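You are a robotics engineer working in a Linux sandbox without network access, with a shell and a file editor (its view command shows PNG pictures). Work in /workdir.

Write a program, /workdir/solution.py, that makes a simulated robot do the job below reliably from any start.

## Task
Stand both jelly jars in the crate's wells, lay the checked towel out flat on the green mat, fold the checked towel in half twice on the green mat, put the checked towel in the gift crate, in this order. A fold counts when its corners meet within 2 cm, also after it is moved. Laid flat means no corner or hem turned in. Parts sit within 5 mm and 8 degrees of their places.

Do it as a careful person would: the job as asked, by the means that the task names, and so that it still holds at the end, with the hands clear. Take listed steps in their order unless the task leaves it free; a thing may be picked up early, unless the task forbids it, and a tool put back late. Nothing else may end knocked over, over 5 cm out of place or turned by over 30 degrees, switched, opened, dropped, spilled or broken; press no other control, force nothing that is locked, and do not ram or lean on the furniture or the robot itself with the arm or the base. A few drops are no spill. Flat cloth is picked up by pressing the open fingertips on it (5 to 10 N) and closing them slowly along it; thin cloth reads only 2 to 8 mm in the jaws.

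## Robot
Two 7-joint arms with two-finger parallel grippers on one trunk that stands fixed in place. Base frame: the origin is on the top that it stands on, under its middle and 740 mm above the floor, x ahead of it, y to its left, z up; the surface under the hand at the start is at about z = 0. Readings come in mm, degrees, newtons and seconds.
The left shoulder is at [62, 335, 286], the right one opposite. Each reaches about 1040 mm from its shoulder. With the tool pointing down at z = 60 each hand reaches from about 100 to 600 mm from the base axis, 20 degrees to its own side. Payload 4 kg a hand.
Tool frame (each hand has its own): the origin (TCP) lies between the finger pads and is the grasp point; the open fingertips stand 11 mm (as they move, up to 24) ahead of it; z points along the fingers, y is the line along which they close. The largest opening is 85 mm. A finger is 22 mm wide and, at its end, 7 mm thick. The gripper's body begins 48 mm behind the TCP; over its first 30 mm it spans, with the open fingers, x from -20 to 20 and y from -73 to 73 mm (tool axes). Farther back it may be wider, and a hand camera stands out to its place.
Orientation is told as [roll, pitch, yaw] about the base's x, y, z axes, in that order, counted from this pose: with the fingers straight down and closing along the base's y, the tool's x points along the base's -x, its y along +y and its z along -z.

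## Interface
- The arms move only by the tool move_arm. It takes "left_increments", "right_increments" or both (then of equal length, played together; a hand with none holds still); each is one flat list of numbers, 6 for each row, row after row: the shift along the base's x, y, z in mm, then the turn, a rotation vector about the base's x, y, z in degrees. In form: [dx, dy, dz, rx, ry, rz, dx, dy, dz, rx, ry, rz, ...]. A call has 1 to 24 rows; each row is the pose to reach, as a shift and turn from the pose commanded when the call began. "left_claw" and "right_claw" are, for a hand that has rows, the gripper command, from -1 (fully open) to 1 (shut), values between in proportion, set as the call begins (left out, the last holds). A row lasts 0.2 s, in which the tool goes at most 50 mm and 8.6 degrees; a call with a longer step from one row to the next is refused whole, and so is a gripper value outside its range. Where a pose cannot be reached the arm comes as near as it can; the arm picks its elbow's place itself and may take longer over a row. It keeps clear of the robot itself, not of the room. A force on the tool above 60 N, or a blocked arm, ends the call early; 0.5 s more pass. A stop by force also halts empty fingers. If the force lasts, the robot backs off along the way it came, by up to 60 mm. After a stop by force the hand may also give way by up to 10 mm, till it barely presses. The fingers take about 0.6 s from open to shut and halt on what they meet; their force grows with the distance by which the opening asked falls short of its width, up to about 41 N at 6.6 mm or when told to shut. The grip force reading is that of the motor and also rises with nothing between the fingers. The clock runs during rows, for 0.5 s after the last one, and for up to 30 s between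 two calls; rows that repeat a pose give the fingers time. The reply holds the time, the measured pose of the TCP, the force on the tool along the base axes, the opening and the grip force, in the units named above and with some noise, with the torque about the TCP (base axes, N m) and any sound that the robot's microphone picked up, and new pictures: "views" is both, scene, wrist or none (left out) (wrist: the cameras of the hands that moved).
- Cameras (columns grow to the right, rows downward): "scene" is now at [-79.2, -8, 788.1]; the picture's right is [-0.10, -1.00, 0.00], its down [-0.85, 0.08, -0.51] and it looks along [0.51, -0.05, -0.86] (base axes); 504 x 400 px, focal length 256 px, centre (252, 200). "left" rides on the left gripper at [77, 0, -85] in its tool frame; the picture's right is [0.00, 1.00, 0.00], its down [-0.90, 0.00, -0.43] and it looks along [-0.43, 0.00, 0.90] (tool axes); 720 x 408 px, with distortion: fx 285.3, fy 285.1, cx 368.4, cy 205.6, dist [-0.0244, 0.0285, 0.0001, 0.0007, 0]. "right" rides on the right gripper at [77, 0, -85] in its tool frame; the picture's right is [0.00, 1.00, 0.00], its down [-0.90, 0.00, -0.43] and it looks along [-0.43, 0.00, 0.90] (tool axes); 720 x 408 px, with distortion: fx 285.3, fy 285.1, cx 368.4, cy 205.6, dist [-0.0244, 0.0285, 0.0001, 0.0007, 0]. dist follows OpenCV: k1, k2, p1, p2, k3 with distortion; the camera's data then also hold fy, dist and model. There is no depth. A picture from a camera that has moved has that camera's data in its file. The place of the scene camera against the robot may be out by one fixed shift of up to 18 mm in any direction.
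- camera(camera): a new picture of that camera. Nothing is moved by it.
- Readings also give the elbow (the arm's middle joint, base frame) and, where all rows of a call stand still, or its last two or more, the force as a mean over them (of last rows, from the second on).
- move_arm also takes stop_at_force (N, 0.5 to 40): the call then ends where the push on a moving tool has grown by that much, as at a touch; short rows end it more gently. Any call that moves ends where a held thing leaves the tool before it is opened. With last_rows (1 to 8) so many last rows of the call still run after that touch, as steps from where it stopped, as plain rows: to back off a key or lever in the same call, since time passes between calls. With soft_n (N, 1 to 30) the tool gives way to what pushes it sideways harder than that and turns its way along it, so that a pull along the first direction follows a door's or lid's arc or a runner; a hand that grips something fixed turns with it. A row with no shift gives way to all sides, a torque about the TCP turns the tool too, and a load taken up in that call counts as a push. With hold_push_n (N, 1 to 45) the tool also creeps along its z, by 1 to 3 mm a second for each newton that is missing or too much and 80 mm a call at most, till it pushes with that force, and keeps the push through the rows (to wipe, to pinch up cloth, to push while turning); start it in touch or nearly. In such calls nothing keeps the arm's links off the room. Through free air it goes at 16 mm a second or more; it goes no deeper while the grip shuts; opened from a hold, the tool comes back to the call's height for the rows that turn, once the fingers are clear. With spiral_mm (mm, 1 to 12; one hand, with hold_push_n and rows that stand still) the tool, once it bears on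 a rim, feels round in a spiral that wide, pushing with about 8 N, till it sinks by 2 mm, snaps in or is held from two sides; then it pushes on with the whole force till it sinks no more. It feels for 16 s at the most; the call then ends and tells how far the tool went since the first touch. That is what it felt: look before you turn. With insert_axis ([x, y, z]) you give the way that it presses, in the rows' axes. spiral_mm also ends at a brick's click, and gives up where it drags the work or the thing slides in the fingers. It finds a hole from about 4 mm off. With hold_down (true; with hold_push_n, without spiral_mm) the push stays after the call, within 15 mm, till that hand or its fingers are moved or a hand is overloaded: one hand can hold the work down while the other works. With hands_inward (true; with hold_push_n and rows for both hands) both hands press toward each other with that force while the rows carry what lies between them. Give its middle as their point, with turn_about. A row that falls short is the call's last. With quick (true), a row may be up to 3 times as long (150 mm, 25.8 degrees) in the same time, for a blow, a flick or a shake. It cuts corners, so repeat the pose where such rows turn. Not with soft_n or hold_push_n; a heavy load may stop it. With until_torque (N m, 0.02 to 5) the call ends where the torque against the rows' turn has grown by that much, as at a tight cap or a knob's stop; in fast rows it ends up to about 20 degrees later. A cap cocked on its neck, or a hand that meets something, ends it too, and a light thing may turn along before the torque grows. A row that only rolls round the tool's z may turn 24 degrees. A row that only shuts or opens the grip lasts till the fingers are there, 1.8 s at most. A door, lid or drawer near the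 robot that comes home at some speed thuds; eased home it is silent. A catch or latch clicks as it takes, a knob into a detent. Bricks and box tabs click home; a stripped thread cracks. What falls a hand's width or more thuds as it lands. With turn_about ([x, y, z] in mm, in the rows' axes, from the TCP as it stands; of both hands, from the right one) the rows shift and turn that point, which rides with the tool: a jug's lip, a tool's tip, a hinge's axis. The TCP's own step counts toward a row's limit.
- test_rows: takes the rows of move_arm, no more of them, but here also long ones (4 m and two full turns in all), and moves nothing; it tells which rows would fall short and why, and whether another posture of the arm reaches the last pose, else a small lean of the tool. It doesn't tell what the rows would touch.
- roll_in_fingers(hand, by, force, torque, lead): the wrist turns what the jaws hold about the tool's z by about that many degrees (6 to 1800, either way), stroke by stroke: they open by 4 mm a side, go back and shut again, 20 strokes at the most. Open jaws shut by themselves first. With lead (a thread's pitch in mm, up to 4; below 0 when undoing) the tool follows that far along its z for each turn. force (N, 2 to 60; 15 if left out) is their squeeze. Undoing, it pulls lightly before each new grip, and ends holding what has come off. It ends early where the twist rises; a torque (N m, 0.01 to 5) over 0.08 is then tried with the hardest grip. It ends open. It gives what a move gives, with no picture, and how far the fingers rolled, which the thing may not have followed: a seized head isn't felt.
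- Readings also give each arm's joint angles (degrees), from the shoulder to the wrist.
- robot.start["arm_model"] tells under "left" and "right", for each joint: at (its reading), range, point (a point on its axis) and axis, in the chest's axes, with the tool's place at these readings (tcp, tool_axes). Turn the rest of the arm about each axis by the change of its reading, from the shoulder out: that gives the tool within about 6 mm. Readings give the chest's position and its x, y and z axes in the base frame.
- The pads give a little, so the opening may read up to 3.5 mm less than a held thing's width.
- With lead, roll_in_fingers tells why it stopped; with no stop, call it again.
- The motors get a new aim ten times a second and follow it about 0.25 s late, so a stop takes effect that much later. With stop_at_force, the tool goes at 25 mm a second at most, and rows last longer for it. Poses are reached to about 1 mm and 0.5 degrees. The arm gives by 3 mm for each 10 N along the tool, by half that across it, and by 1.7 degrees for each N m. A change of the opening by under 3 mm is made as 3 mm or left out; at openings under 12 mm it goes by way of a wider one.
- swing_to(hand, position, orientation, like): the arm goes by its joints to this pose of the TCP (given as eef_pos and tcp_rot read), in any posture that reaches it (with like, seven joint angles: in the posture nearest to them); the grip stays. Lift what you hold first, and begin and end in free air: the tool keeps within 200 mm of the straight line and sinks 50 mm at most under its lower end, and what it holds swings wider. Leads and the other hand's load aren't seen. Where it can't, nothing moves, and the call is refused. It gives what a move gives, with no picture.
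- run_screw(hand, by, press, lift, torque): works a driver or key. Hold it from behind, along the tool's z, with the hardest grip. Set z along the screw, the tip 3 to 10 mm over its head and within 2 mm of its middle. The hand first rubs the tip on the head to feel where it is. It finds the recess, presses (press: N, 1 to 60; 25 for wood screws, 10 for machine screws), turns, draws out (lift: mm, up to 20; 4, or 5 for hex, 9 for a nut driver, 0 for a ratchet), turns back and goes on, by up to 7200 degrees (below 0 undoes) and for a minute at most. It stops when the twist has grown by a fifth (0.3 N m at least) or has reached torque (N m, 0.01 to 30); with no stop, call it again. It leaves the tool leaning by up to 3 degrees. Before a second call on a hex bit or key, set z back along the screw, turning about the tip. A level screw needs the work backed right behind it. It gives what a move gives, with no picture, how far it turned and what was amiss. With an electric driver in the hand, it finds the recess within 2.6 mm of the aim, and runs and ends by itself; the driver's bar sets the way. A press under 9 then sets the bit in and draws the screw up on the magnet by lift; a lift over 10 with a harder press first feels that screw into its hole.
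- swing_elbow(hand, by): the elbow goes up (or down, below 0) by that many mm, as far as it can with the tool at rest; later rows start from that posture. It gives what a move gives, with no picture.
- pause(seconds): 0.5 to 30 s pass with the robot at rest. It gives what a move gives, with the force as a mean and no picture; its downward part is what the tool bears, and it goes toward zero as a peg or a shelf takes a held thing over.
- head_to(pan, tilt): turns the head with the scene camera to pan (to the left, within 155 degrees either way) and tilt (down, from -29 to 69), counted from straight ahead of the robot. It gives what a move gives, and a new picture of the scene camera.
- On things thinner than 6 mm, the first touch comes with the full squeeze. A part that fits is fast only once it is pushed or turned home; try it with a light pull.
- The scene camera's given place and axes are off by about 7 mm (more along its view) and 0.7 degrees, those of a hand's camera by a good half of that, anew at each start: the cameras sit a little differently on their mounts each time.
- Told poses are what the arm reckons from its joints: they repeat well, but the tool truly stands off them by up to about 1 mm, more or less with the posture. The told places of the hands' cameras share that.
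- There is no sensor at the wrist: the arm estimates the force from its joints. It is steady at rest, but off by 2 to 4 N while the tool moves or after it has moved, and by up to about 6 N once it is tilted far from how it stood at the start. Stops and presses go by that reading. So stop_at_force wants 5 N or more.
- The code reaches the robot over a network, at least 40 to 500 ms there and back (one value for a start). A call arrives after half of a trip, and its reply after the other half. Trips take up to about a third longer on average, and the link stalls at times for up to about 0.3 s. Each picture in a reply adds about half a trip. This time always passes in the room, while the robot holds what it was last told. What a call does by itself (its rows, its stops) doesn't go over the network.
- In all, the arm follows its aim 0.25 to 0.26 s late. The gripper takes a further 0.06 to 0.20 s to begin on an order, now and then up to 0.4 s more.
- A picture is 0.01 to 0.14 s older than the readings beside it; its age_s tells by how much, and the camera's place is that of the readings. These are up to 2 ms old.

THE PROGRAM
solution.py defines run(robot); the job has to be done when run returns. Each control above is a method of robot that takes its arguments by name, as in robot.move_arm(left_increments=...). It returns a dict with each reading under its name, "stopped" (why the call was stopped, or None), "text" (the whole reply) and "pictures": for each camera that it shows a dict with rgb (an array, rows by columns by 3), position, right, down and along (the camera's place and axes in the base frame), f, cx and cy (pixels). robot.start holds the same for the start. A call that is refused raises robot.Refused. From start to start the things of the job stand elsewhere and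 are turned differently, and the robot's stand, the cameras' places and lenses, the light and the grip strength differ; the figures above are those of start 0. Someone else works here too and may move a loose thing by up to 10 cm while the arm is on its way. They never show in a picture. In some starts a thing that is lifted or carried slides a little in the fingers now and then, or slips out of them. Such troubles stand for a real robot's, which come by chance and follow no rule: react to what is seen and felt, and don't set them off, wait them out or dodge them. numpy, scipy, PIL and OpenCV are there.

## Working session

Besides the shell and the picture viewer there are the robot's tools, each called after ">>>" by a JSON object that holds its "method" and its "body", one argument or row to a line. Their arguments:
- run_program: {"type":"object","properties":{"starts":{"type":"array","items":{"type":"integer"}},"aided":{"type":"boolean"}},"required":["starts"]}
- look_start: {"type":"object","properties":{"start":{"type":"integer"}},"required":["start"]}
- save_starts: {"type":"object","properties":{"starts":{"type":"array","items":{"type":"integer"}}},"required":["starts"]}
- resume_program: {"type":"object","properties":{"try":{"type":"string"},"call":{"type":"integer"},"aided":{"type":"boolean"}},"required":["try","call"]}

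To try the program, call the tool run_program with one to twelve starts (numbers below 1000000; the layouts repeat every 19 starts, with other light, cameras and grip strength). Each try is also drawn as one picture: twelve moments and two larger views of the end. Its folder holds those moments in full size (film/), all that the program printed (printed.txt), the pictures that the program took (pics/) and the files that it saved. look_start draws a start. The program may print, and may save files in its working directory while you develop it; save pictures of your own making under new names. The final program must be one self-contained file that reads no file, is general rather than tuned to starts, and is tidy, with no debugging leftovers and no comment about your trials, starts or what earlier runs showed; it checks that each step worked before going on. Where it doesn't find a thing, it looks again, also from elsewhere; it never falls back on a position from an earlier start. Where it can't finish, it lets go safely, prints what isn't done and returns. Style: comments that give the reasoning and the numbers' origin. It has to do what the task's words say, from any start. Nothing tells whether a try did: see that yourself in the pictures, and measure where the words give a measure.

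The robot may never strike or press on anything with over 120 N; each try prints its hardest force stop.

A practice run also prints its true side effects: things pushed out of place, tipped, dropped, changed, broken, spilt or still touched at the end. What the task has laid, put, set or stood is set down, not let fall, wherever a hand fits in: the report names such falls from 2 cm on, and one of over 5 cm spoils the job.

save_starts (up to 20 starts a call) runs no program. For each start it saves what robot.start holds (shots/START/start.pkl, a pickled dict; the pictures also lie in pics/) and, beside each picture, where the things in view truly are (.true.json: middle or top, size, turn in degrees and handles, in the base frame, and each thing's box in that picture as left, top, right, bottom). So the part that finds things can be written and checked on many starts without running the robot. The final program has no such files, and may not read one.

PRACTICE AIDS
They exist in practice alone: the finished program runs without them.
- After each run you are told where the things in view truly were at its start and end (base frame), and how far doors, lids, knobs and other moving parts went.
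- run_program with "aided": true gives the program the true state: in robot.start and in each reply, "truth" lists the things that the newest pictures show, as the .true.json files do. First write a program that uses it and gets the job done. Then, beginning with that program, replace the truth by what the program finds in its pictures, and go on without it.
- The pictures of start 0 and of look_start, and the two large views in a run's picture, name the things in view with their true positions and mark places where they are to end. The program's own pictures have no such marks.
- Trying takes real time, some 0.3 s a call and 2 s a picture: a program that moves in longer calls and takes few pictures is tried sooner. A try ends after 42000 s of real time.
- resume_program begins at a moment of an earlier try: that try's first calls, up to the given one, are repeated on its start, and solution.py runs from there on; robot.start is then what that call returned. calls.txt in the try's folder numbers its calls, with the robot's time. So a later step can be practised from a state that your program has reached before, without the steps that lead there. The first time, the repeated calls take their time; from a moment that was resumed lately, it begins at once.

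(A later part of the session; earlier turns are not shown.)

```bash
cd /workdir && cat src/00_head.py src/30_arms.py src/40_bench.py
```

```text
"""Stand two jars in the crate's wells, spread the towel on the mat, fold it twice
and lay it in the crate. Lengths are in mm, angles in degrees, all in the base frame."""

import itertools

import cv2
import numpy as np
from scipy import ndimage
from scipy.optimize import least_squares
from scipy.spatial.transform import Rotation


class Box:
    """A kind of rectangular thing: its size, and the mix in which it stands out
    from the grey table by at least twice `contrast`."""

    def __init__(self, size, height, mix, contrast):
        self.size, self.height, self.mix, self.contrast = np.array(size), height, mix, contrast


WORK_AREA = ((0, -750), (800, 600))
FINGER_SHADOWS = [np.array([
    (232, 242), (278, 242), (278, 305), (232, 400), (505, 400), (452, 305), (452, 242), (498, 242),
    (545, 305), (600, 322), (720, 385), (720, 408), (0, 408), (0, 385), (130, 322), (185, 305)])]
LABEL_RADIUS, LID_RADIUS = 21.0, 25.5

PERIOD = 36.0

HEM_PHASE = 13.7
TOWEL_LONG, TOWEL_SHORT = 436.0, 297.0
STRIPE_DEPTHS = np.array([TOWEL_LONG, TOWEL_SHORT]) / 2 % PERIOD + PERIOD / 4

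HANDS = ("left", "right")
SIDE = {"left": 1, "right": -1}
FINGERS_DOWN = np.diag([-1.0, 1, -1])
FINGER = 23.0
WRIST = 310.0
CAMERA = np.array([77.0, 0, -85])
CAMERA_TILT = 25.5
NEAREST, FARTHEST = 272.0, 700.0
OPEN = 85.0
TRAVEL = 140.0

JAR_RADIUS, JAR_HEIGHT, JAR_GRASP = 28.0, 82.0, 41.0
JAR_SLIDE = 30.0
CRATE_FLOOR = 5.0
WELLS = np.array([(136.5, -67), (136.5, 67)])
BAY_MIDDLE, BAY_SIZE = np.array([-34.0, 0]), np.array([267.0, 196])


class Setback(Exception):
    """A step did not come off; the message says what was seen or felt."""

# ---------------------------------------------------------------- moving the arms

def hand_pose(xy, z, yaw, lean=(0, 0)):
    """A pose is the place of the shut fingertips, the hand's yaw, and how far the
    wrist leans from upright towards x and y. The fingers close across the yaw's heading."""
    return np.array([xy[0], xy[1], z, yaw, lean[0], lean[1]], float)


def shifted(pose, by=(0, 0), z=None):
    return hand_pose(pose[:2] + by, pose[2] if z is None else z, pose[3], pose[4:])


def tool_frame(pose):
    lean = Rotation.from_rotvec([-pose[5], pose[4], 0], degrees=True)
    axes = (lean * Rotation.from_euler("z", pose[3], degrees=True)).as_matrix() @ FINGERS_DOWN
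    return pose[:3] - FINGER * axes[:, 2], axes


def camera_pose(xy, z, yaw, pitch):
    """The pose that puts a hand's camera at a place; at CAMERA_TILT it looks straight down."""
    pose = hand_pose((0, 0), 0, yaw, pitch * heading(yaw))
    tcp, axes = tool_frame(pose)
    pose[:3] = np.r_[xy, z] - tcp - axes @ CAMERA
    return pose


def wrist_offset(hand, pose):
    """The way from the shoulder to the wrist, whose length the elbow limits."""
    lean = np.radians(np.hypot(*pose[4:]))
    up = np.r_[np.sin(lean) * unit(pose[4:]), np.cos(lean)]
    return pose[:3] + (FINGER + WRIST) * up - (62, 335 * SIDE[hand], 286)


def in_reach(hand, pose, margin=6):
    span = np.linalg.norm(wrist_offset(hand, pose))
    return NEAREST + margin < span < FARTHEST - margin


def leaned_into_reach(hand, pose):
    pose = pose.copy()
    while not in_reach(hand, pose, 0) and np.hypot(*pose[4:]) < 55:
        offset = wrist_offset(hand, pose)
        step = unit(offset[:2]) * (0.5 if np.linalg.norm(offset) < 2 * NEAREST else -0.5)
        pose[4:] += step
        if step @ offset[:2] < 0 and np.linalg.norm(offset[:2]) < 50:
            break
    return pose


def level_pose(hand, xy, z, yaw):
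    """The most upright pose in reach that keeps both fingertips level, or None.
    Leaning far towards the camera's side would lower the camera onto the table."""
    for lean in sorted(range(-24 - int(z / 2.5), 46), key=abs):
        pose = hand_pose(xy, z, yaw, lean * heading(yaw))
        if in_reach(hand, pose):
            return pose
    return None


def gap_between(poses):
    """The room between the two hands, each taken as the balls of HAND_HULL."""
    left, right = (tcp + HAND_HULL[:, :3] @ axes.T for tcp, axes in map(tool_frame, poses.values()))
    return (dist(left[:, None], right) - HAND_HULL[:, 3:] - HAND_HULL[:, 3]).min()


def subdivided(ways, step, turn):
    """Waypoints (hands by points by 6) with points put in between, in step for all hands."""
    points = [ways[:, 0]]
    for a, b in zip(np.moveaxis(ways[:, :-1], 1, 0), np.moveaxis(ways[:, 1:], 1, 0)):
        angle = np.abs(b[:, 3] - a[:, 3]) + dist(a[:, 4:], b[:, 4:])
        count = int(max(dist(a[:, :3], b[:, :3]).max() / step, angle.max() / turn)) + 1
        points += list(np.linspace(a, b, count + 1)[1:])
    return np.stack(points, 1)


def increments(frames, origin):
    """Rows for the robot. Turns are counted on past half a circle, so that the
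    way from row to row is the short one."""
    rows, last = [], np.zeros(3)
    for tcp, axes in frames:
        turn = Rotation.from_matrix(axes @ origin[1].T).as_rotvec(degrees=True)
        last = min(turn, turn - 360 * unit(turn), key=lambda option: dist(option, last))
        rows += [*(tcp - origin[0]), *last]
    return [float(value) for value in rows]


HAND_HULL = np.array([(0, 0, z, 48) for z in range(-90, -340, -40)]
                     + [(0, y, -55, 25) for y in (-42, 0, 42)] + [(75, 0, -95, 30)], float)
ELBOW_OUT = {"left": [-10, 25, -45, 90, 18, 75, 55], "right": [-45, 25, -50, 90, 22, 75, 55]}


class Arms:
    """Moves the hands along paths: a dict that gives a list of poses for each hand."""

    def __init__(self, robot):
        self.robot, self.reading = robot, robot.start

    def frame(self, hand):
        turn = Rotation.from_euler("xyz", self.reading[hand + "_tcp_rot"], degrees=True)
        return np.array(self.reading[hand + "_eef_pos"], float), turn.as_matrix() @ FINGERS_DOWN

    def pose(self, hand):
        tcp, axes = self.frame(hand)
        tip, up = tcp + FINGER * axes[:, 2], -axes[:, 2]
        lean = unit(up[:2]) * np.degrees(np.arccos(min(up[2], 1)))
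        upright = Rotation.from_rotvec([lean[1], -lean[0], 0], degrees=True).apply(-axes[:, 0])
        return hand_pose(tip, tip[2], wrapped(bearing(upright), 130 * SIDE[hand]), lean)

    def width(self, hand):
        return self.reading[hand + "_grip_width"]

    def force(self, hand):
        return self.reading[hand + "_contact_force"][2]

    def rows(self, paths, step, turn):
        """The poses of each hand row by row, leaned where the arm needs it."""
        count = max(map(len, paths.values())) + 1
        ways = [[self.pose(hand), *path] for hand, path in paths.items()]
        ways = subdivided(np.array([way + way[-1:] * (count - len(way)) for way in ways]), step, turn)
        for hand, way in zip(paths, ways):
            way[1:] = np.reshape([leaned_into_reach(hand, pose) for pose in way[1:]], (-1, 6))
        return dict(zip(paths, subdivided(ways, step, turn)[:, 1:]))

    def can_follow(self, paths):
        step = 120
        while max(map(len, (rows := self.rows(paths, step, step / 2)).values())) > 24:
            step *= 1.3
        try:
            reply = self.robot.test_rows(**{
                hand + "_increments": increments(map(tool_frame, way), self.frame(hand))
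                for hand, way in rows.items()})
        except self.robot.Refused:
            return False
        return "fall short" not in reply["text"]

    def move(self, paths, openings=None, step=45, rest=0, views=None, **options):
        """Follow the paths, at most `step` mm a row, then stand for `rest` rows. The
        openings are set at the outset. Returns False where a guarded move is stopped."""
        rows = self.rows({hand: path or [self.pose(hand)] for hand, path in paths.items()}, step, 8.2)
        frames = {hand: [tool_frame(pose) for pose in [*way, *way[-1:].repeat(rest, 0)]]
                  for hand, way in rows.items()}
        origins = {hand: self.frame(hand) for hand in paths}
        for hand, opening in (openings or {}).items():
            options[hand + "_claw"] = 1 - 2 * opening / OPEN
        count = max(map(len, frames.values()))
        for first in range(0, count, 24):
            for hand, way in frames.items():
                options[hand + "_increments"] = increments(way[first:first + 24], origins[hand])
                origins[hand] = way[first:first + 24][-1]
            if views and first + 24 >= count:
                options["views"] = views
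            self.reading = self.robot.move_arm(**options)
            if self.reading["stopped"] and not ("hold_push_n" in options and "left the tool" in self.reading["stopped"]):
                if "stop_at_force" in options:
                    return False
                raise Setback(self.reading["stopped"])
        if "hold_push_n" not in options:
            for hand, way in rows.items():
                # The first move after a press ends a few mm off in height.
                if (np.abs(self.pose(hand) - way[-1]) > (8, 8, 15, 6, 6, 6)).any():
                    raise Setback(f"the {hand} hand fell short")
        return True

    def press(self, hands, force, **options):
        """Creep down until each hand bears on what is below it. The push outlasts the call."""
        for _ in range(3):
            self.move(dict.fromkeys(hands, []), rest=5, hold_push_n=force, **options)
            if all(self.force(hand) > force - 2 for hand in hands):
                return

    def try_move(self, *args, **options):
        """For the way out of a setback, where a further stop is no reason to stay."""
        try:
            return self.move(*args, **options)
        except (Setback, self.robot.Refused):
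            return False

    def swing(self, hand, pose):
        """Go to a pose with the elbow up and outward. Rows let it drift, in the end
        into the other arm's way or round behind the shoulder."""
        tcp, axes = tool_frame(pose)
        turn = Rotation.from_matrix(axes @ FINGERS_DOWN).as_euler("xyz", degrees=True)
        drift = np.subtract(self.reading[hand + "_joint angles"], ELBOW_OUT[hand])[:3]
        if dist(tcp, self.frame(hand)[0]) > 10 or np.abs(drift).max() > 30:
            try:
                self.reading = self.robot.swing_to(hand=hand, position=tcp.tolist(),
                                                   orientation=turn.tolist(), like=ELBOW_OUT[hand])
            except self.robot.Refused:
                self.try_move(self.over({hand: pose}))

    def over(self, poses):
        """Paths that rise clear of jars and cloth, cross over and come down to the poses."""
        paths = {}
        for hand, pose in poses.items():
            start, end = (shifted(p, z=max(p[2], TRAVEL)) for p in (self.pose(hand), pose))
            # The turn is over before the hands come close to each other.
            paths[hand] = [start, np.r_[0.3 * start[:3] + 0.7 * end[:3], end[3:]], end, pose]
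        return paths


# ---------------------------------------------------------------- looking around

class Bench:
    """What is known of the table: the poses of mat and crate and the cameras' errors."""

    def __init__(self, arms):
        self.arms = arms
        self.mounts = {hand: np.zeros(6) for hand in HANDS}
        self.boxes, self.edge = {}, None

    @property
    def mat(self):
        return self.boxes[MAT]

    @property
    def crate(self):
        return self.boxes[CRATE]

    def view(self, camera):
        return View(self.arms.reading["pictures"][camera], camera, self.mounts.get(camera, np.zeros(6)))

    def look(self, poses):
        arms, openings = self.arms, dict.fromkeys(poses, OPEN)
        if not arms.try_move(arms.over(poses), openings, rest=1, views="wrist"):
            self.park()
            arms.move(arms.over(poses), openings, rest=1, views="wrist")
        return {hand: self.view(hand) for hand in poses}

    def parked(self, hand):
        """A pose high over the hand's own side, out of the other one's way and sight."""
        y = self.mat[1] + 130 if MAT in self.boxes else 0
        return hand_pose((420, y + 290 * SIDE[hand]), 260, 90 * SIDE[hand])

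    def aside(self):
        """A pose of the left hand that leaves the crate to the right one."""
        return hand_pose(self.crate[:2] + (130, 340), 300, 90)

    def park(self):
        for hand in HANDS:
            self.arms.swing(hand, self.parked(hand))

    def search(self, hand):
        """Views of a hand's half of the table from ever new places."""
        other, = set(HANDS) - {hand}
        for x, y in ((330, 280), (540, 280), (540, 40), (330, 40), (330, 480), (520, 480)):
            eye = camera_pose((x, y * SIDE[hand]), 430, 90 * SIDE[hand], 10)
            yield self.look({hand: eye, other: self.parked(other)})[hand]

    def find(self, kind, views, hand):
        """Take a box's pose from the first view in which its outline fits, looking on if need be."""
        for view in itertools.chain(views, self.search(hand)):
            if kind in self.boxes and self.refit(kind, self.boxes[kind], view):
                return
            if self.refit(kind, find_box(view, kind), view):
                return
        raise Setback("the mat or the crate is nowhere to be seen")

    def refit(self, kind, guess, view):
        # Outline points are 8 mm apart, so this asks for 10 cm of edge in each direction.
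        fresh = {kind: guess}
        if guess is None or fit_boxes([view], fresh)[kind] < 12:
            return False
        self.boxes.update(fresh)
        return True

    def survey(self):
        """Find mat and crate, then see each from the opposite side to correct the cameras."""
        self.park()
        views = self.look({hand: camera_pose((390, 270 * SIDE[hand]), 470, 0, 22) for hand in HANDS})
        self.find(MAT, [views["right"], views["left"]], "right")
        self.find(CRATE, [views["left"], views["right"]], "left")
        again = self.look({"left": camera_pose(self.crate[:2] + (150, 10), 380, 180, 8),
                           "right": camera_pose(self.mat[:2] + (170, -60), 380, -180, 8)})
        fitting = fit_boxes([*views.values(), *again.values()], self.boxes, self.mounts)
        self.find_edge([again["right"], views["right"]])
        note("survey", list(fitting.values()), self.mat, self.crate, self.mounts, self.edge)

    def find_edge(self, views):
        """Where, across the mat, the table ends on the right: its grey gives way to the brown floor."""
        guess = -MAT.size[1] / 2 - 48
        points = placed(self.mat, [(x, guess) for x in range(0, 190, 8)])
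        outward = np.tile(heading(self.mat[2] - 90), (len(points), 1))
        for view in itertools.chain(views, self.search("right")):
            shift, good = find_steps(view, (-1, 0, 1), points, outward, 0, 36, 0.1)
            if good.sum() > 10 and np.subtract(*np.percentile(shift[good], (75, 25))) < 3:
                self.edge = guess - np.median(shift[good])
                return
        raise Setback("the table's edge is nowhere to be seen")

    def look_at_crate(self):
        """A view of the crate, which is found anew in it, as it may have been moved."""
        eye = camera_pose(placed(self.crate, (150, 60)), 420, 180, 12)
        view = self.look({"left": eye, "right": self.parked("right")})["left"]
        self.find(CRATE, [view], "left")
        return view

    def clear_of_crate(self, pose):
        """Whether fingertips, gripper body and camera stay off the crate and its jars."""
        tcp, axes = tool_frame(pose)
        hull = [(0, y, FINGER) for y in (-30, 30)] + [(0, y, -48) for y in (-73, 73)]
        hull += [(CAMERA[0] + 15, y, CAMERA[2] + 15) for y in (-45, 0, 45)]
        points = tcp + np.array(hull) @ axes.T
        local = local_to(self.crate, points[:, :2])
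        on_crate = (np.abs(local) < CRATE.size / 2 + 18).all(1) & (points[:, 2] < CRATE.height + 12)
        on_jar = (dist(local[:, None], WELLS).min(1) < JAR_RADIUS + 25) & (points[:, 2] < JAR_HEIGHT + 20)
        return not (on_crate | on_jar).any()

    def framing(self, hand, points):
        """The lowest camera pose that shows the points between the picture's top and the fingers."""
        options = []
        for turn, pitch in itertools.product((0, 90, 180), (26, 20, 12, 4, -4)):
            yaw = turn * SIDE[hand]
            local = local_to(np.array([0, 0, yaw]), points)
            low, high = local.min(0), local.max(0)
            top, bottom = np.tan(np.radians(np.array([-34, 6.5]) + CAMERA_TILT - pitch))
            height = max((high - low)[0] / (bottom - top), (high - low)[1] / 2.1, 340)
            place = placed(np.array([0, 0, yaw]), (low[0] - top * height, (low + high)[1] / 2))
            pose = camera_pose(place, height, yaw, pitch)
            cost = height + 0.4 * abs(yaw - self.arms.pose(hand)[3]) + 1.5 * (26 - pitch)
            cramped = wrist_offset(hand, pose)[0] < 80 or not in_reach(hand, pose)
            options.append((cost + 1000 * cramped, len(options), pose))
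        for _, _, pose in sorted(options):
            if self.arms.can_follow(self.arms.over({hand: pose, "left": self.parked("left")})):
                return pose
        raise Setback("no camera can be brought over the towel")

    def towel_in(self, view, centre, z):
        return Towel(view, centre, z, [(self.crate, CRATE.size + 24)])

    def look_at_towel(self, expected, z=3.0):
        """The towel, whole, where the points `expected` say or wherever else it lies."""
        elsewhere = self.search("right")
        for _ in range(8):
            if expected is None:
                view, centre = next(elsewhere, None), self.mat[:2] + (150, 0)
                if view is None:
                    break
            else:
                view = self.look({"right": self.framing("right", expected),
                                  "left": self.parked("left")})["right"]
                centre = np.mean(expected, 0)
            towel = self.towel_in(view, centre, z)
            if towel.area < 0.05 * TOWEL_LONG * TOWEL_SHORT:
                expected = None
            elif towel.cut.any() or expected is None:
                beyond = towel.line - left_of(towel.tangent) * np.where(towel.cut, 70, 25)[:, None]
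                expected = beyond
            else:
                self.park()
                return towel
        raise Setback("the towel is nowhere to be seen whole")
```

```bash
cd /workdir && cat src/20_towel.py && cat dev/hook.py
```

```text
# ---------------------------------------------------------------- the towel

class Towel:
    """The towel's outline in one view, and which stretches of it are hems."""

    STEP = 2.0  # spacing of the outline's points

    def __init__(self, view, centre, z, keep_out=()):
        plan = self.plan = Plan(view, np.subtract(centre, (400, 420)), np.add(centre, (400, 420)),
                                z, 1.25)
        self.dye = blur(log_ratio(plan.rgb, 0, 2), 0.8)
        self.mask = self.segment(keep_out)
        self.area = self.mask.sum() * plan.step ** 2
        if self.area > 0:
            self.trace()

    def segment(self, keep_out):
        """The dark checks show as dots of dye that nothing else on the table has.
        All three shades are equally bright in the red channel, so the region is
        grown from the dots up to the strongest edge in that channel."""
        plan, px = self.plan, 1 / self.plan.step
        free = plan.seen.copy()
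        for pose, size in keep_out:
            free &= ~plan.inside(pose, size)
        yellow = blur(log_ratio(plan.rgb, 1, 2), 2 * px)
        dots = cv2.morphologyEx(yellow, cv2.MORPH_TOPHAT, disc(15 * px)) > 0.25
        dots &= free & (log_ratio(plan.rgb, 0, 1) > 0.2) & (plan.rgb[..., 0] > 60)
        dots = cv2.morphologyEx(dots.astype(np.uint8), cv2.MORPH_OPEN, disc(2 * px))
        groups, count = ndimage.label(ndimage.distance_transform_edt(1 - dots) < 24 * px)
        if dots.sum() < 600 * px * px:
            return np.zeros_like(free)
        sizes = [ndimage.label(dots * (groups == k + 1))[1] for k in range(count)]
        dots = dots * (groups == np.argmax(sizes) + 1)
        away = ndimage.distance_transform_edt(1 - dots) * plan.step
        red = blur(plan.rgb[..., 0], 1)
        bright = red / (blur(red * dots, 20 * px) / (blur(dots, 20 * px) + 1e-6) + 1)
        # Overexposed orange turns yellow-green, but the mat is far darker.
        green = (blur(share(plan.rgb, MAT.mix), 1) > MAT.contrast) & (bright < 0.75)
        grey = (away > 35) & (away < 80) & free & ~green
        cast = np.percentile(self.dye[grey], 30) if grey.sum() > 500 else 0.0
        warm = (self.dye > cast + 0.3) & (bright > 0.7) & (away < 28) & ~green & free
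        cool = (self.dye < cast + 0.08) & (bright < 0.9)
        seeds = np.zeros(free.shape, np.int32)
        seeds[cv2.erode((green | cool | (bright < 0.4)).astype(np.uint8), disc(1)) > 0] = 1
        seeds[away > 34] = 1
        seeds[cv2.erode(warm.astype(np.uint8), disc(2)) > 0] = 2
        # What is out of sight seeds neither side, and its black border lets nothing through.
        relief = np.repeat((red * free).astype(np.uint8)[..., None], 3, -1)
        grown = (cv2.watershed(relief, seeds * free) == 2) & free
        grown = cv2.morphologyEx(grown.astype(np.uint8), cv2.MORPH_CLOSE, disc(3))
        parts, count = ndimage.label(cv2.morphologyEx(grown, cv2.MORPH_OPEN, disc(2)))
        if count == 0:
            return np.zeros_like(free)
        return ndimage.binary_fill_holes(parts == np.bincount(parts.ravel())[1:].argmax() + 1)

    def trace(self):
        plan = self.plan
        contour = max(cv2.findContours(self.mask.astype(np.uint8), cv2.RETR_EXTERNAL,
                                       cv2.CHAIN_APPROX_NONE)[0], key=len)
        if cv2.contourArea(contour, True) < 0:
            contour = contour[::-1]
        line = ndimage.gaussian_filter1d(plan.low + contour[:, 0] * plan.step, 1.5, 0, mode="wrap")
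        along = np.r_[0, np.cumsum(dist(line, np.roll(line, -1, 0)))]
        even = np.arange(0, along[-1], self.STEP)
        line = np.stack([np.interp(even, along[:-1], c, period=along[-1]) for c in line.T], -1)
        self.tangent = unit(np.roll(line, -6, 0) - np.roll(line, 6, 0))
        inward = left_of(self.tangent)
        # The mask ends one pixel short of the edge.
        self.line = line - plan.step * inward
        self.cut = plan.read(plan.seen, self.line - 5 * inward) < 0.5

        # Beside a hem the stripes run parallel to the outline, and a dyed stripe
        # begins right at the hem or half a period in. Folds cut the checks anywhere.
        depth = np.arange(3, 3 + PERIOD, 1.5)
        strip = np.minimum(plan.read(self.dye, self.line[:, None] + depth[:, None] * inward[:, None]), 1.6)
        strip -= strip.mean(1, keepdims=True)
        span = int(PERIOD / self.STEP)
        wave = ndimage.uniform_filter1d(strip @ np.exp(-2j * np.pi * depth / PERIOD), span, mode="wrap")
        power = ndimage.uniform_filter1d((strip ** 2).sum(1), span, mode="wrap")
        wave *= np.exp(2j * np.pi * HEM_PHASE / PERIOD) / np.sqrt(power * len(depth) / 2 + 1e-6)
        self.wave = wave
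        self.hem = np.where(self.cut, 0, wave.real - 0.5 * np.sign(wave.real) * np.minimum(
            np.abs(wave.imag), 2 * np.abs(wave.real)))

    def stretch(self, index, start, end):
        """Indices of the outline from `start` to `end` mm past a point (before it if negative)."""
        steps = np.arange(abs(start), abs(end), self.STEP) / self.STEP
        return (index + np.sign(end) * steps).astype(int) % len(self.line)

    def tips(self):
        """The places where the outline turns outward sharply."""
        line = self.line
        back, on = unit(np.roll(line, 12, 0) - line), unit(np.roll(line, -12, 0) - line)
        turn = np.degrees(np.arctan2((left_of(-back) * on).sum(1), (-back * on).sum(1)))
        peaks = (turn > 35) & (turn == ndimage.maximum_filter1d(turn, 35, mode="wrap"))
        found = [self.tip_at(i) for i in np.flatnonzero(peaks) if not self.cut[i]]
        found.sort(key=lambda tip: -tip.quality)
        return [tip for i, tip in enumerate(found)
                if all(dist(tip.point, better.point) > 30 for better in found[:i])]

    def tip_at(self, index):
        """A tip is a corner of the towel where two hems meet at a right angle. The
        hems are also tried further out, past a curled or turned-in end."""
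        point = self.line[index]
        near = self.plan.xy[self.mask]
        tip = Tip(point, unit(near[dist(near, point) < 55].mean(0) - point))
        for start, end, worth in ((10, 64, 1.0), (35, 95, 0.8), (60, 120, 0.6)):
            sides = [self.stretch(index, sign * start, sign * end) for sign in (1, -1)]
            lines = [fit_line(self.line[side]) for side in sides]
            hems = np.array([direction for _, direction in lines])
            hemlike = min(abs(self.hem[side[7:]].mean()) for side in sides)
            if hemlike < 0.55 or left_of(hems[0]) @ hems[1] < np.cos(np.radians(20)):
                continue
            corner = crossing(*lines)
            gap = dist(self.line, corner).min()
            quality = worth * np.clip((40 - gap) / 34, 0, 1)
            if quality > tip.quality:
                tip = Tip(corner, unit(hems.sum(0)), hems, quality, gap)
        return tip

    def hem_ends(self):
        """Points 16 mm short of where a hem leaves the outline; gaps of 20 mm are bridged."""
        found = []
        for sign in (1, -1):
            hem = ndimage.maximum_filter1d(sign * self.hem > 0.55, 11, mode="wrap")
            hem = ndimage.minimum_filter1d(hem, 11 + 16, mode="wrap")
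            found += [Tip(self.line[i], left_of(self.tangent[i]))
                      for i in np.flatnonzero(hem != np.roll(hem, 1))]
        return found

    def hem_between(self, a, b):
        """How much of the straight way from a to b has a hem beside it."""
        along = unit(b - a)
        local = (self.line - a) @ np.array([along, left_of(along)]).T
        beside = (local[:, 0] > 0) & (local[:, 0] < dist(a, b)) & (np.abs(local[:, 1]) < 35)
        beside &= np.abs(self.tangent @ along) > 0.9
        return abs(self.hem[beside & (np.abs(self.hem) > 0.55)].sum()) * self.STEP

    def beside(self, a, b, band):
        """Which points of the outline run along the straight way from a to b."""
        local = local_to(np.r_[a, bearing(b - a)], self.line)
        return (np.abs(local[:, 1]) < band) & (self.tangent @ unit(b - a) > 0.8)

    def quad(self):
        """The corners of an outline with four sides, in the order near right, far right,
        far left, near left. A side may be bowed, so in the end only its parts near a corner count."""
        corners = cv2.boxPoints(cv2.minAreaRect(self.line.astype(np.float32))).astype(float)
        middle = corners.mean(0)
        corners = np.array(sorted(corners, key=lambda c: bearing(c - middle)))
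        for band, reach in ((25, np.inf), (25, 130), (8, 110)):
            fitted = []
            for k, corner in enumerate(corners):
                lines = []
                for a, b in ((corners[k - 1], corner), (corner, corners[k - 3])):
                    side = self.beside(a, b, band) & (dist(self.line, corner) < reach)
                    lines.append(fit_line(self.line[side]) if side.sum() > 10 else (a, unit(b - a)))
                fitted.append(crossing(*lines))
            corners = np.array(fitted)
        return corners

    def hemmed(self):
        """The least share that any of the four sides has of one and the same hem; a side
        that is turned in cuts the checks elsewhere. The corners blur the last 30 mm."""
        corners, shares = self.quad(), []
        for a, b in zip(corners, np.roll(corners, -1, 0)):
            local = local_to(np.r_[a, bearing(b - a)], self.line)
            hem = self.hem[(np.abs(local - (dist(a, b) / 2, 0)) < (dist(a, b) / 2 - 30, 40)).all(1)]
            shares.append(max((hem > 0.3).sum(), (hem < -0.3).sum()) / max(len(hem), 1))
        return min(shares)

    def halfway(self, a, b, inset):
        """The point `inset` inside the side from corner a to corner b that halves the cloth.
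        The checks are centred on the towel, so it is on the nearest edge of a stripe,
        even where a ruffled end makes the outline's middle a few mm out."""
        along = unit(b - a)
        point = (a + b) / 2 + 25 * left_of(along)
        run, band = np.arange(-PERIOD, PERIOD, 1.0), np.arange(-9, 9, 2.0)
        strip = self.plan.read(self.dye, point + run[:, None, None] * along + band[:, None] * left_of(along))
        strip = np.minimum(strip, 1.6).mean(1)
        dyed = np.angle((strip - strip.mean()) @ np.exp(2j * np.pi * run / PERIOD)) * PERIOD / (2 * np.pi)
        return self.inside_edge(point + (dyed % (PERIOD / 2) - PERIOD / 4) * along, left_of(along), inset)

    def inside_edge(self, point, inward, inset):
        """The point, moved along `inward` to lie `inset` inside the outline a finger's width around."""
        local = local_to(np.r_[point, bearing(inward)], self.line)
        edge = (np.abs(local[:, 1]) < 14) & (np.abs(local[:, 0]) < 60)
        if not edge.any():
            raise Setback("the towel's edge is not straight")
        return point + (np.percentile(local[edge, 0], 25) + inset) * inward

    def corner_frame(self, number):
        """A corner of the quad, and the ways from it along the long and the short side."""
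        corners = self.quad()
        return corners[number], unit(corners[[3 - number, number ^ 1]] - corners[number])

    def stripes(self, corner, ways):
        """The two sets of stripes near a corner: the direction across each, and how
        far from the corner the middle of a dyed stripe lies, give or take whole periods."""
        offsets = self.plan.xy - corner
        weight = np.maximum(1 - (dist(offsets, 56 * ways.sum(0)) / 48) ** 2, 0)
        near = weight > 0
        dye = np.minimum(self.dye[near], 1.6)
        dye = weight[near] * (dye - np.average(dye, weights=weight[near]))
        normals, depths = [], []
        for way in ways:
            trials = heading(bearing(way) + np.arange(-12, 12.1, 0.5)).T
            waves = dye @ np.exp(2j * np.pi / PERIOD * offsets[near] @ trials.T)
            best = np.abs(waves).argmax()
            normals.append(trials[best])
            depths.append(np.angle(waves[best]) * PERIOD / (2 * np.pi))
        return np.array(normals), np.array(depths)

    def first_stripes(self, number):
        """Which of the two possible depths the first dyed stripes have at a corner of the flat towel."""
        _, depths = self.stripes(*self.corner_frame(number))
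        return STRIPE_DEPTHS + PERIOD / 2 * np.round((depths - STRIPE_DEPTHS) / (PERIOD / 2))

    def top_corner(self, number, first_stripes):
        """Where the top layer's own corner lies. Against the layers below its edge
        hardly shows, but its checks tell, if it is at most 28 mm inside the outline."""
        corner, ways = self.corner_frame(number)
        normals, depths = self.stripes(corner, ways)
        return corner + np.linalg.solve(normals, (depths - first_stripes + 8) % PERIOD - 8)


class Tip:
    """A point of the outline; `quality` runs from 0 for a mere fold to 1 for a
    corner of the towel that lies flat, and `gap` is how much of a corner is missing."""

    def __init__(self, point, inward, hems=(), quality=0.0, gap=0.0):
        self.point, self.inward, self.hems, self.quality, self.gap = point, inward, hems, quality, gap

    def hem_towards(self, other):
        """The hem that runs from this corner to another point, if one does."""
        along = unit(other.point - self.point)
        return next((hem for hem in self.hems if hem @ along > np.cos(np.radians(20))), None)


def fit_line(points):
    """A point on the line through the points and its direction, from first to last."""
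    fit = cv2.fitLine(points.astype(np.float32), cv2.DIST_L1, 0, 0.01, 0.01).ravel().astype(float)
    return fit[2:], fit[:2] * (1 if fit[:2] @ (points[-1] - points[0]) >= 0 else -1)


def crossing(first, second):
    (a, u), (b, v) = first, second
    return a + u * ((b - a) @ left_of(v)) / (u @ left_of(v) + 1e-9)


def ranked_pairs(towel):
    """Pairs of places to hold the towel up by, the most promising first.

    Held by two corners of a hem it hangs flat. Held by one corner and a point
    on one of its hems, that corner's other hem hangs straight and offers two
    corners next time. Held by any two far points, it trails a corner. A hem
    that is not in sight all the way may have a flap on it, which stays draped over it."""
    pairs = []
    for a, b in itertools.combinations(towel.tips() + towel.hem_ends(), 2):
        span = dist(a.point, b.point)
        if span < 190:
            continue
        ends = [p.quality * (p.hem_towards(q) is not None) for p, q in ((a, b), (b, a))]
        if span > TOWEL_LONG + 25:
            ends = [0, 0]
        long = span > TOWEL_SHORT + 35
        uncovered = min(towel.hem_between(a.point, b.point) / (0.85 * span - 25), 1) ** 2
        worth = max(ends) * (800 if long else 400) + min(ends) * (400 if span > TOWEL_SHORT - 35 else 100)
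        score = span * (0.8 + 0.6 * uncovered) + worth * (0.3 + 0.7 * uncovered)
        pairs.append((score, a, b))
    return sorted(pairs, key=lambda pair: -pair[0])



# ================================================================ development only
import builtins, json, time, traceback
np.set_printoptions(precision=1, suppress=True, linewidth=250)
_LOG = open("log.txt", "w")
_S = {"n": 0, "truth": {}, "sum": [], "t": 0, "k": 0}
def _log(*a): builtins.print(*a, file=_LOG, flush=True)
def print(*a):
    _log("PRINT", *a); _S["sum"].append(" ".join(map(str, a))[:110])
def _truth_line():
    t = _S["truth"].get("checked towel")
    if not t: return ""
    c = np.array(t["own_corners"], float); d = dist(c[:, None], c)
    return f"open {t['lies_open']} top {t['top_z']} own {c.astype(int).tolist()} d03 {d[0,3]:.0f} d12 {d[1,2]:.0f} d01 {d[0,1]:.0f} d23 {d[2,3]:.0f} dmax {d.max():.0f}"
def note(*a):
    if a[0] == "towel":
        t = a[1]; tr = _S["truth"].get("checked towel", {}); _S["k"] += 1
        im = draw(t, tr.get("own_corners", []))
        cv2.putText(im, f"{_S['n']} a{t.area/436/297:.2f} {tr.get('lies_open','')}", (100, 130), 0, .6, (0, 255, 255), 2)
        cv2.imwrite(f"t{_S['k']:02d}_{_S['n']:03d}.png", im)
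        _log("TOWEL", _S["n"], f"area {t.area/436/297:.2f}", _truth_line())
        c = np.array(tr.get("own_corners", np.zeros((4, 3))), float); d = dist(c[:, None], c)
        _S["sum"].append(f"{t.area/436/297:.2f}" + (f"[{d[0,3]:.0f},{d[1,2]:.0f},{d[0,1]:.0f},{d[2,3]:.0f}]" if d[0, 3] + d[1, 2] < 150 and tr and _S["k"] > 1 else ""))
    else: _log("NOTE", *a)
class _Proxy:
    def __init__(s, robot):
        s.r, s.start, s.Refused = robot, robot.start, robot.Refused; s.arms = Arms(s); s.keep(robot.start)
    def keep(s, st):
        for t in st.get("truth") or []: _S["truth"][t["name"]] = t
    def __getattr__(s, name):
        def call(**k):
            import sys
            f = sys._getframe(1); names = []
            while f and len(names) < 4:
                names.append(f.f_code.co_name); f = f.f_back
            tag = ".".join([n for n in names if n not in ("move", "can_follow", "call", "run", "_run", "follow")][:2][::-1])
            st = getattr(s.r, name)(**k); _S["n"] += 1
            if name == "test_rows":
                _log(_S["n"], "test", st["text"][:260]); return st
            s.keep(st)
            if "time" in st: s.arms.reading = st; _S["t"] = st["time"]
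            opts = {a: (round(float(b), 2) if isinstance(b, float) else b) for a, b in k.items() if "increments" not in a and a != "views"}
            _log(_S["n"], tag, "t", _S["t"], opts or "", "STOP " + st["stopped"][:60] if st.get("stopped") else "",
                 *[f"{h[0]}:{s.arms.pose(h)} F{st[h+'_contact_force']} w{st[h+'_grip_width']} {np.round(st[h+'_torque'][:2], 2).tolist() if 'hold_push_n' in k else ''} q{np.array(st[h+'_joint angles'])[[0,1,2,4,6]].astype(int)}" for h in HANDS if h + "_increments" in k])
            for c, p in (st.get("pictures") or {}).items():
                cv2.imwrite(f"p{_S['n']:03d}_{tag.split('.')[-1]}_{c}.png", np.asarray(p["rgb"])[..., ::-1])
                json.dump({"cam": {a: np.array(b).tolist() for a, b in p.items() if a != "rgb"}, "truth": st.get("truth")},
                          open(f"p{_S['n']:03d}_{tag.split('.')[-1]}_{c}.json", "w"))
            if st.get("pictures") and st.get("truth") and any(w in tag for w in ("turn_", "at", "smooth_out", "slide", "stow", "fold", "carry", "probe", "hang", "shake", "straddle", "release", "page", "scoop", "press")): _log("      ", _truth_line())
            return st
        return call
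STARTS={(569,264):0,(537,324):1,(558,366):2,(414,348):3,(558,291):4,(276,435):5,(602,305):6,(473,343):7,(602,107):8,(477,364):9,(503,331):10,(503,233):11,(502,411):12,(398,402):13,(352,363):14,(379,381):15,(236,285):16,(469,362):16,(262,369):17,(502,362):18}
def which(robot):
    for t in robot.start.get('truth') or []:
        if 'jar' in t['name'] and tuple(int(v) for v in t['centre'][:2]) in STARTS: return STARTS[tuple(int(v) for v in t['centre'][:2])]
_run = run
def run(robot):
    t0 = time.time()
    try:
        setup(which(robot))
        _run(_Proxy(robot))
    except Exception:
        _log(traceback.format_exc()); _S["sum"].append(traceback.format_exc()[-400:])
    builtins.print(" | ".join(_S["sum"]), f"| sim {_S['t']:.0f}s wall {time.time()-t0:.0f}s")
def resumed(mat, crate, left, right):
    def survey(self):
        self.boxes.update({MAT: np.array(mat), CRATE: np.array(crate)})
        self.mounts.update(left=np.array(left), right=np.array(right))
    Bench.survey = survey
    Jars.stand_both = lambda self: None
```

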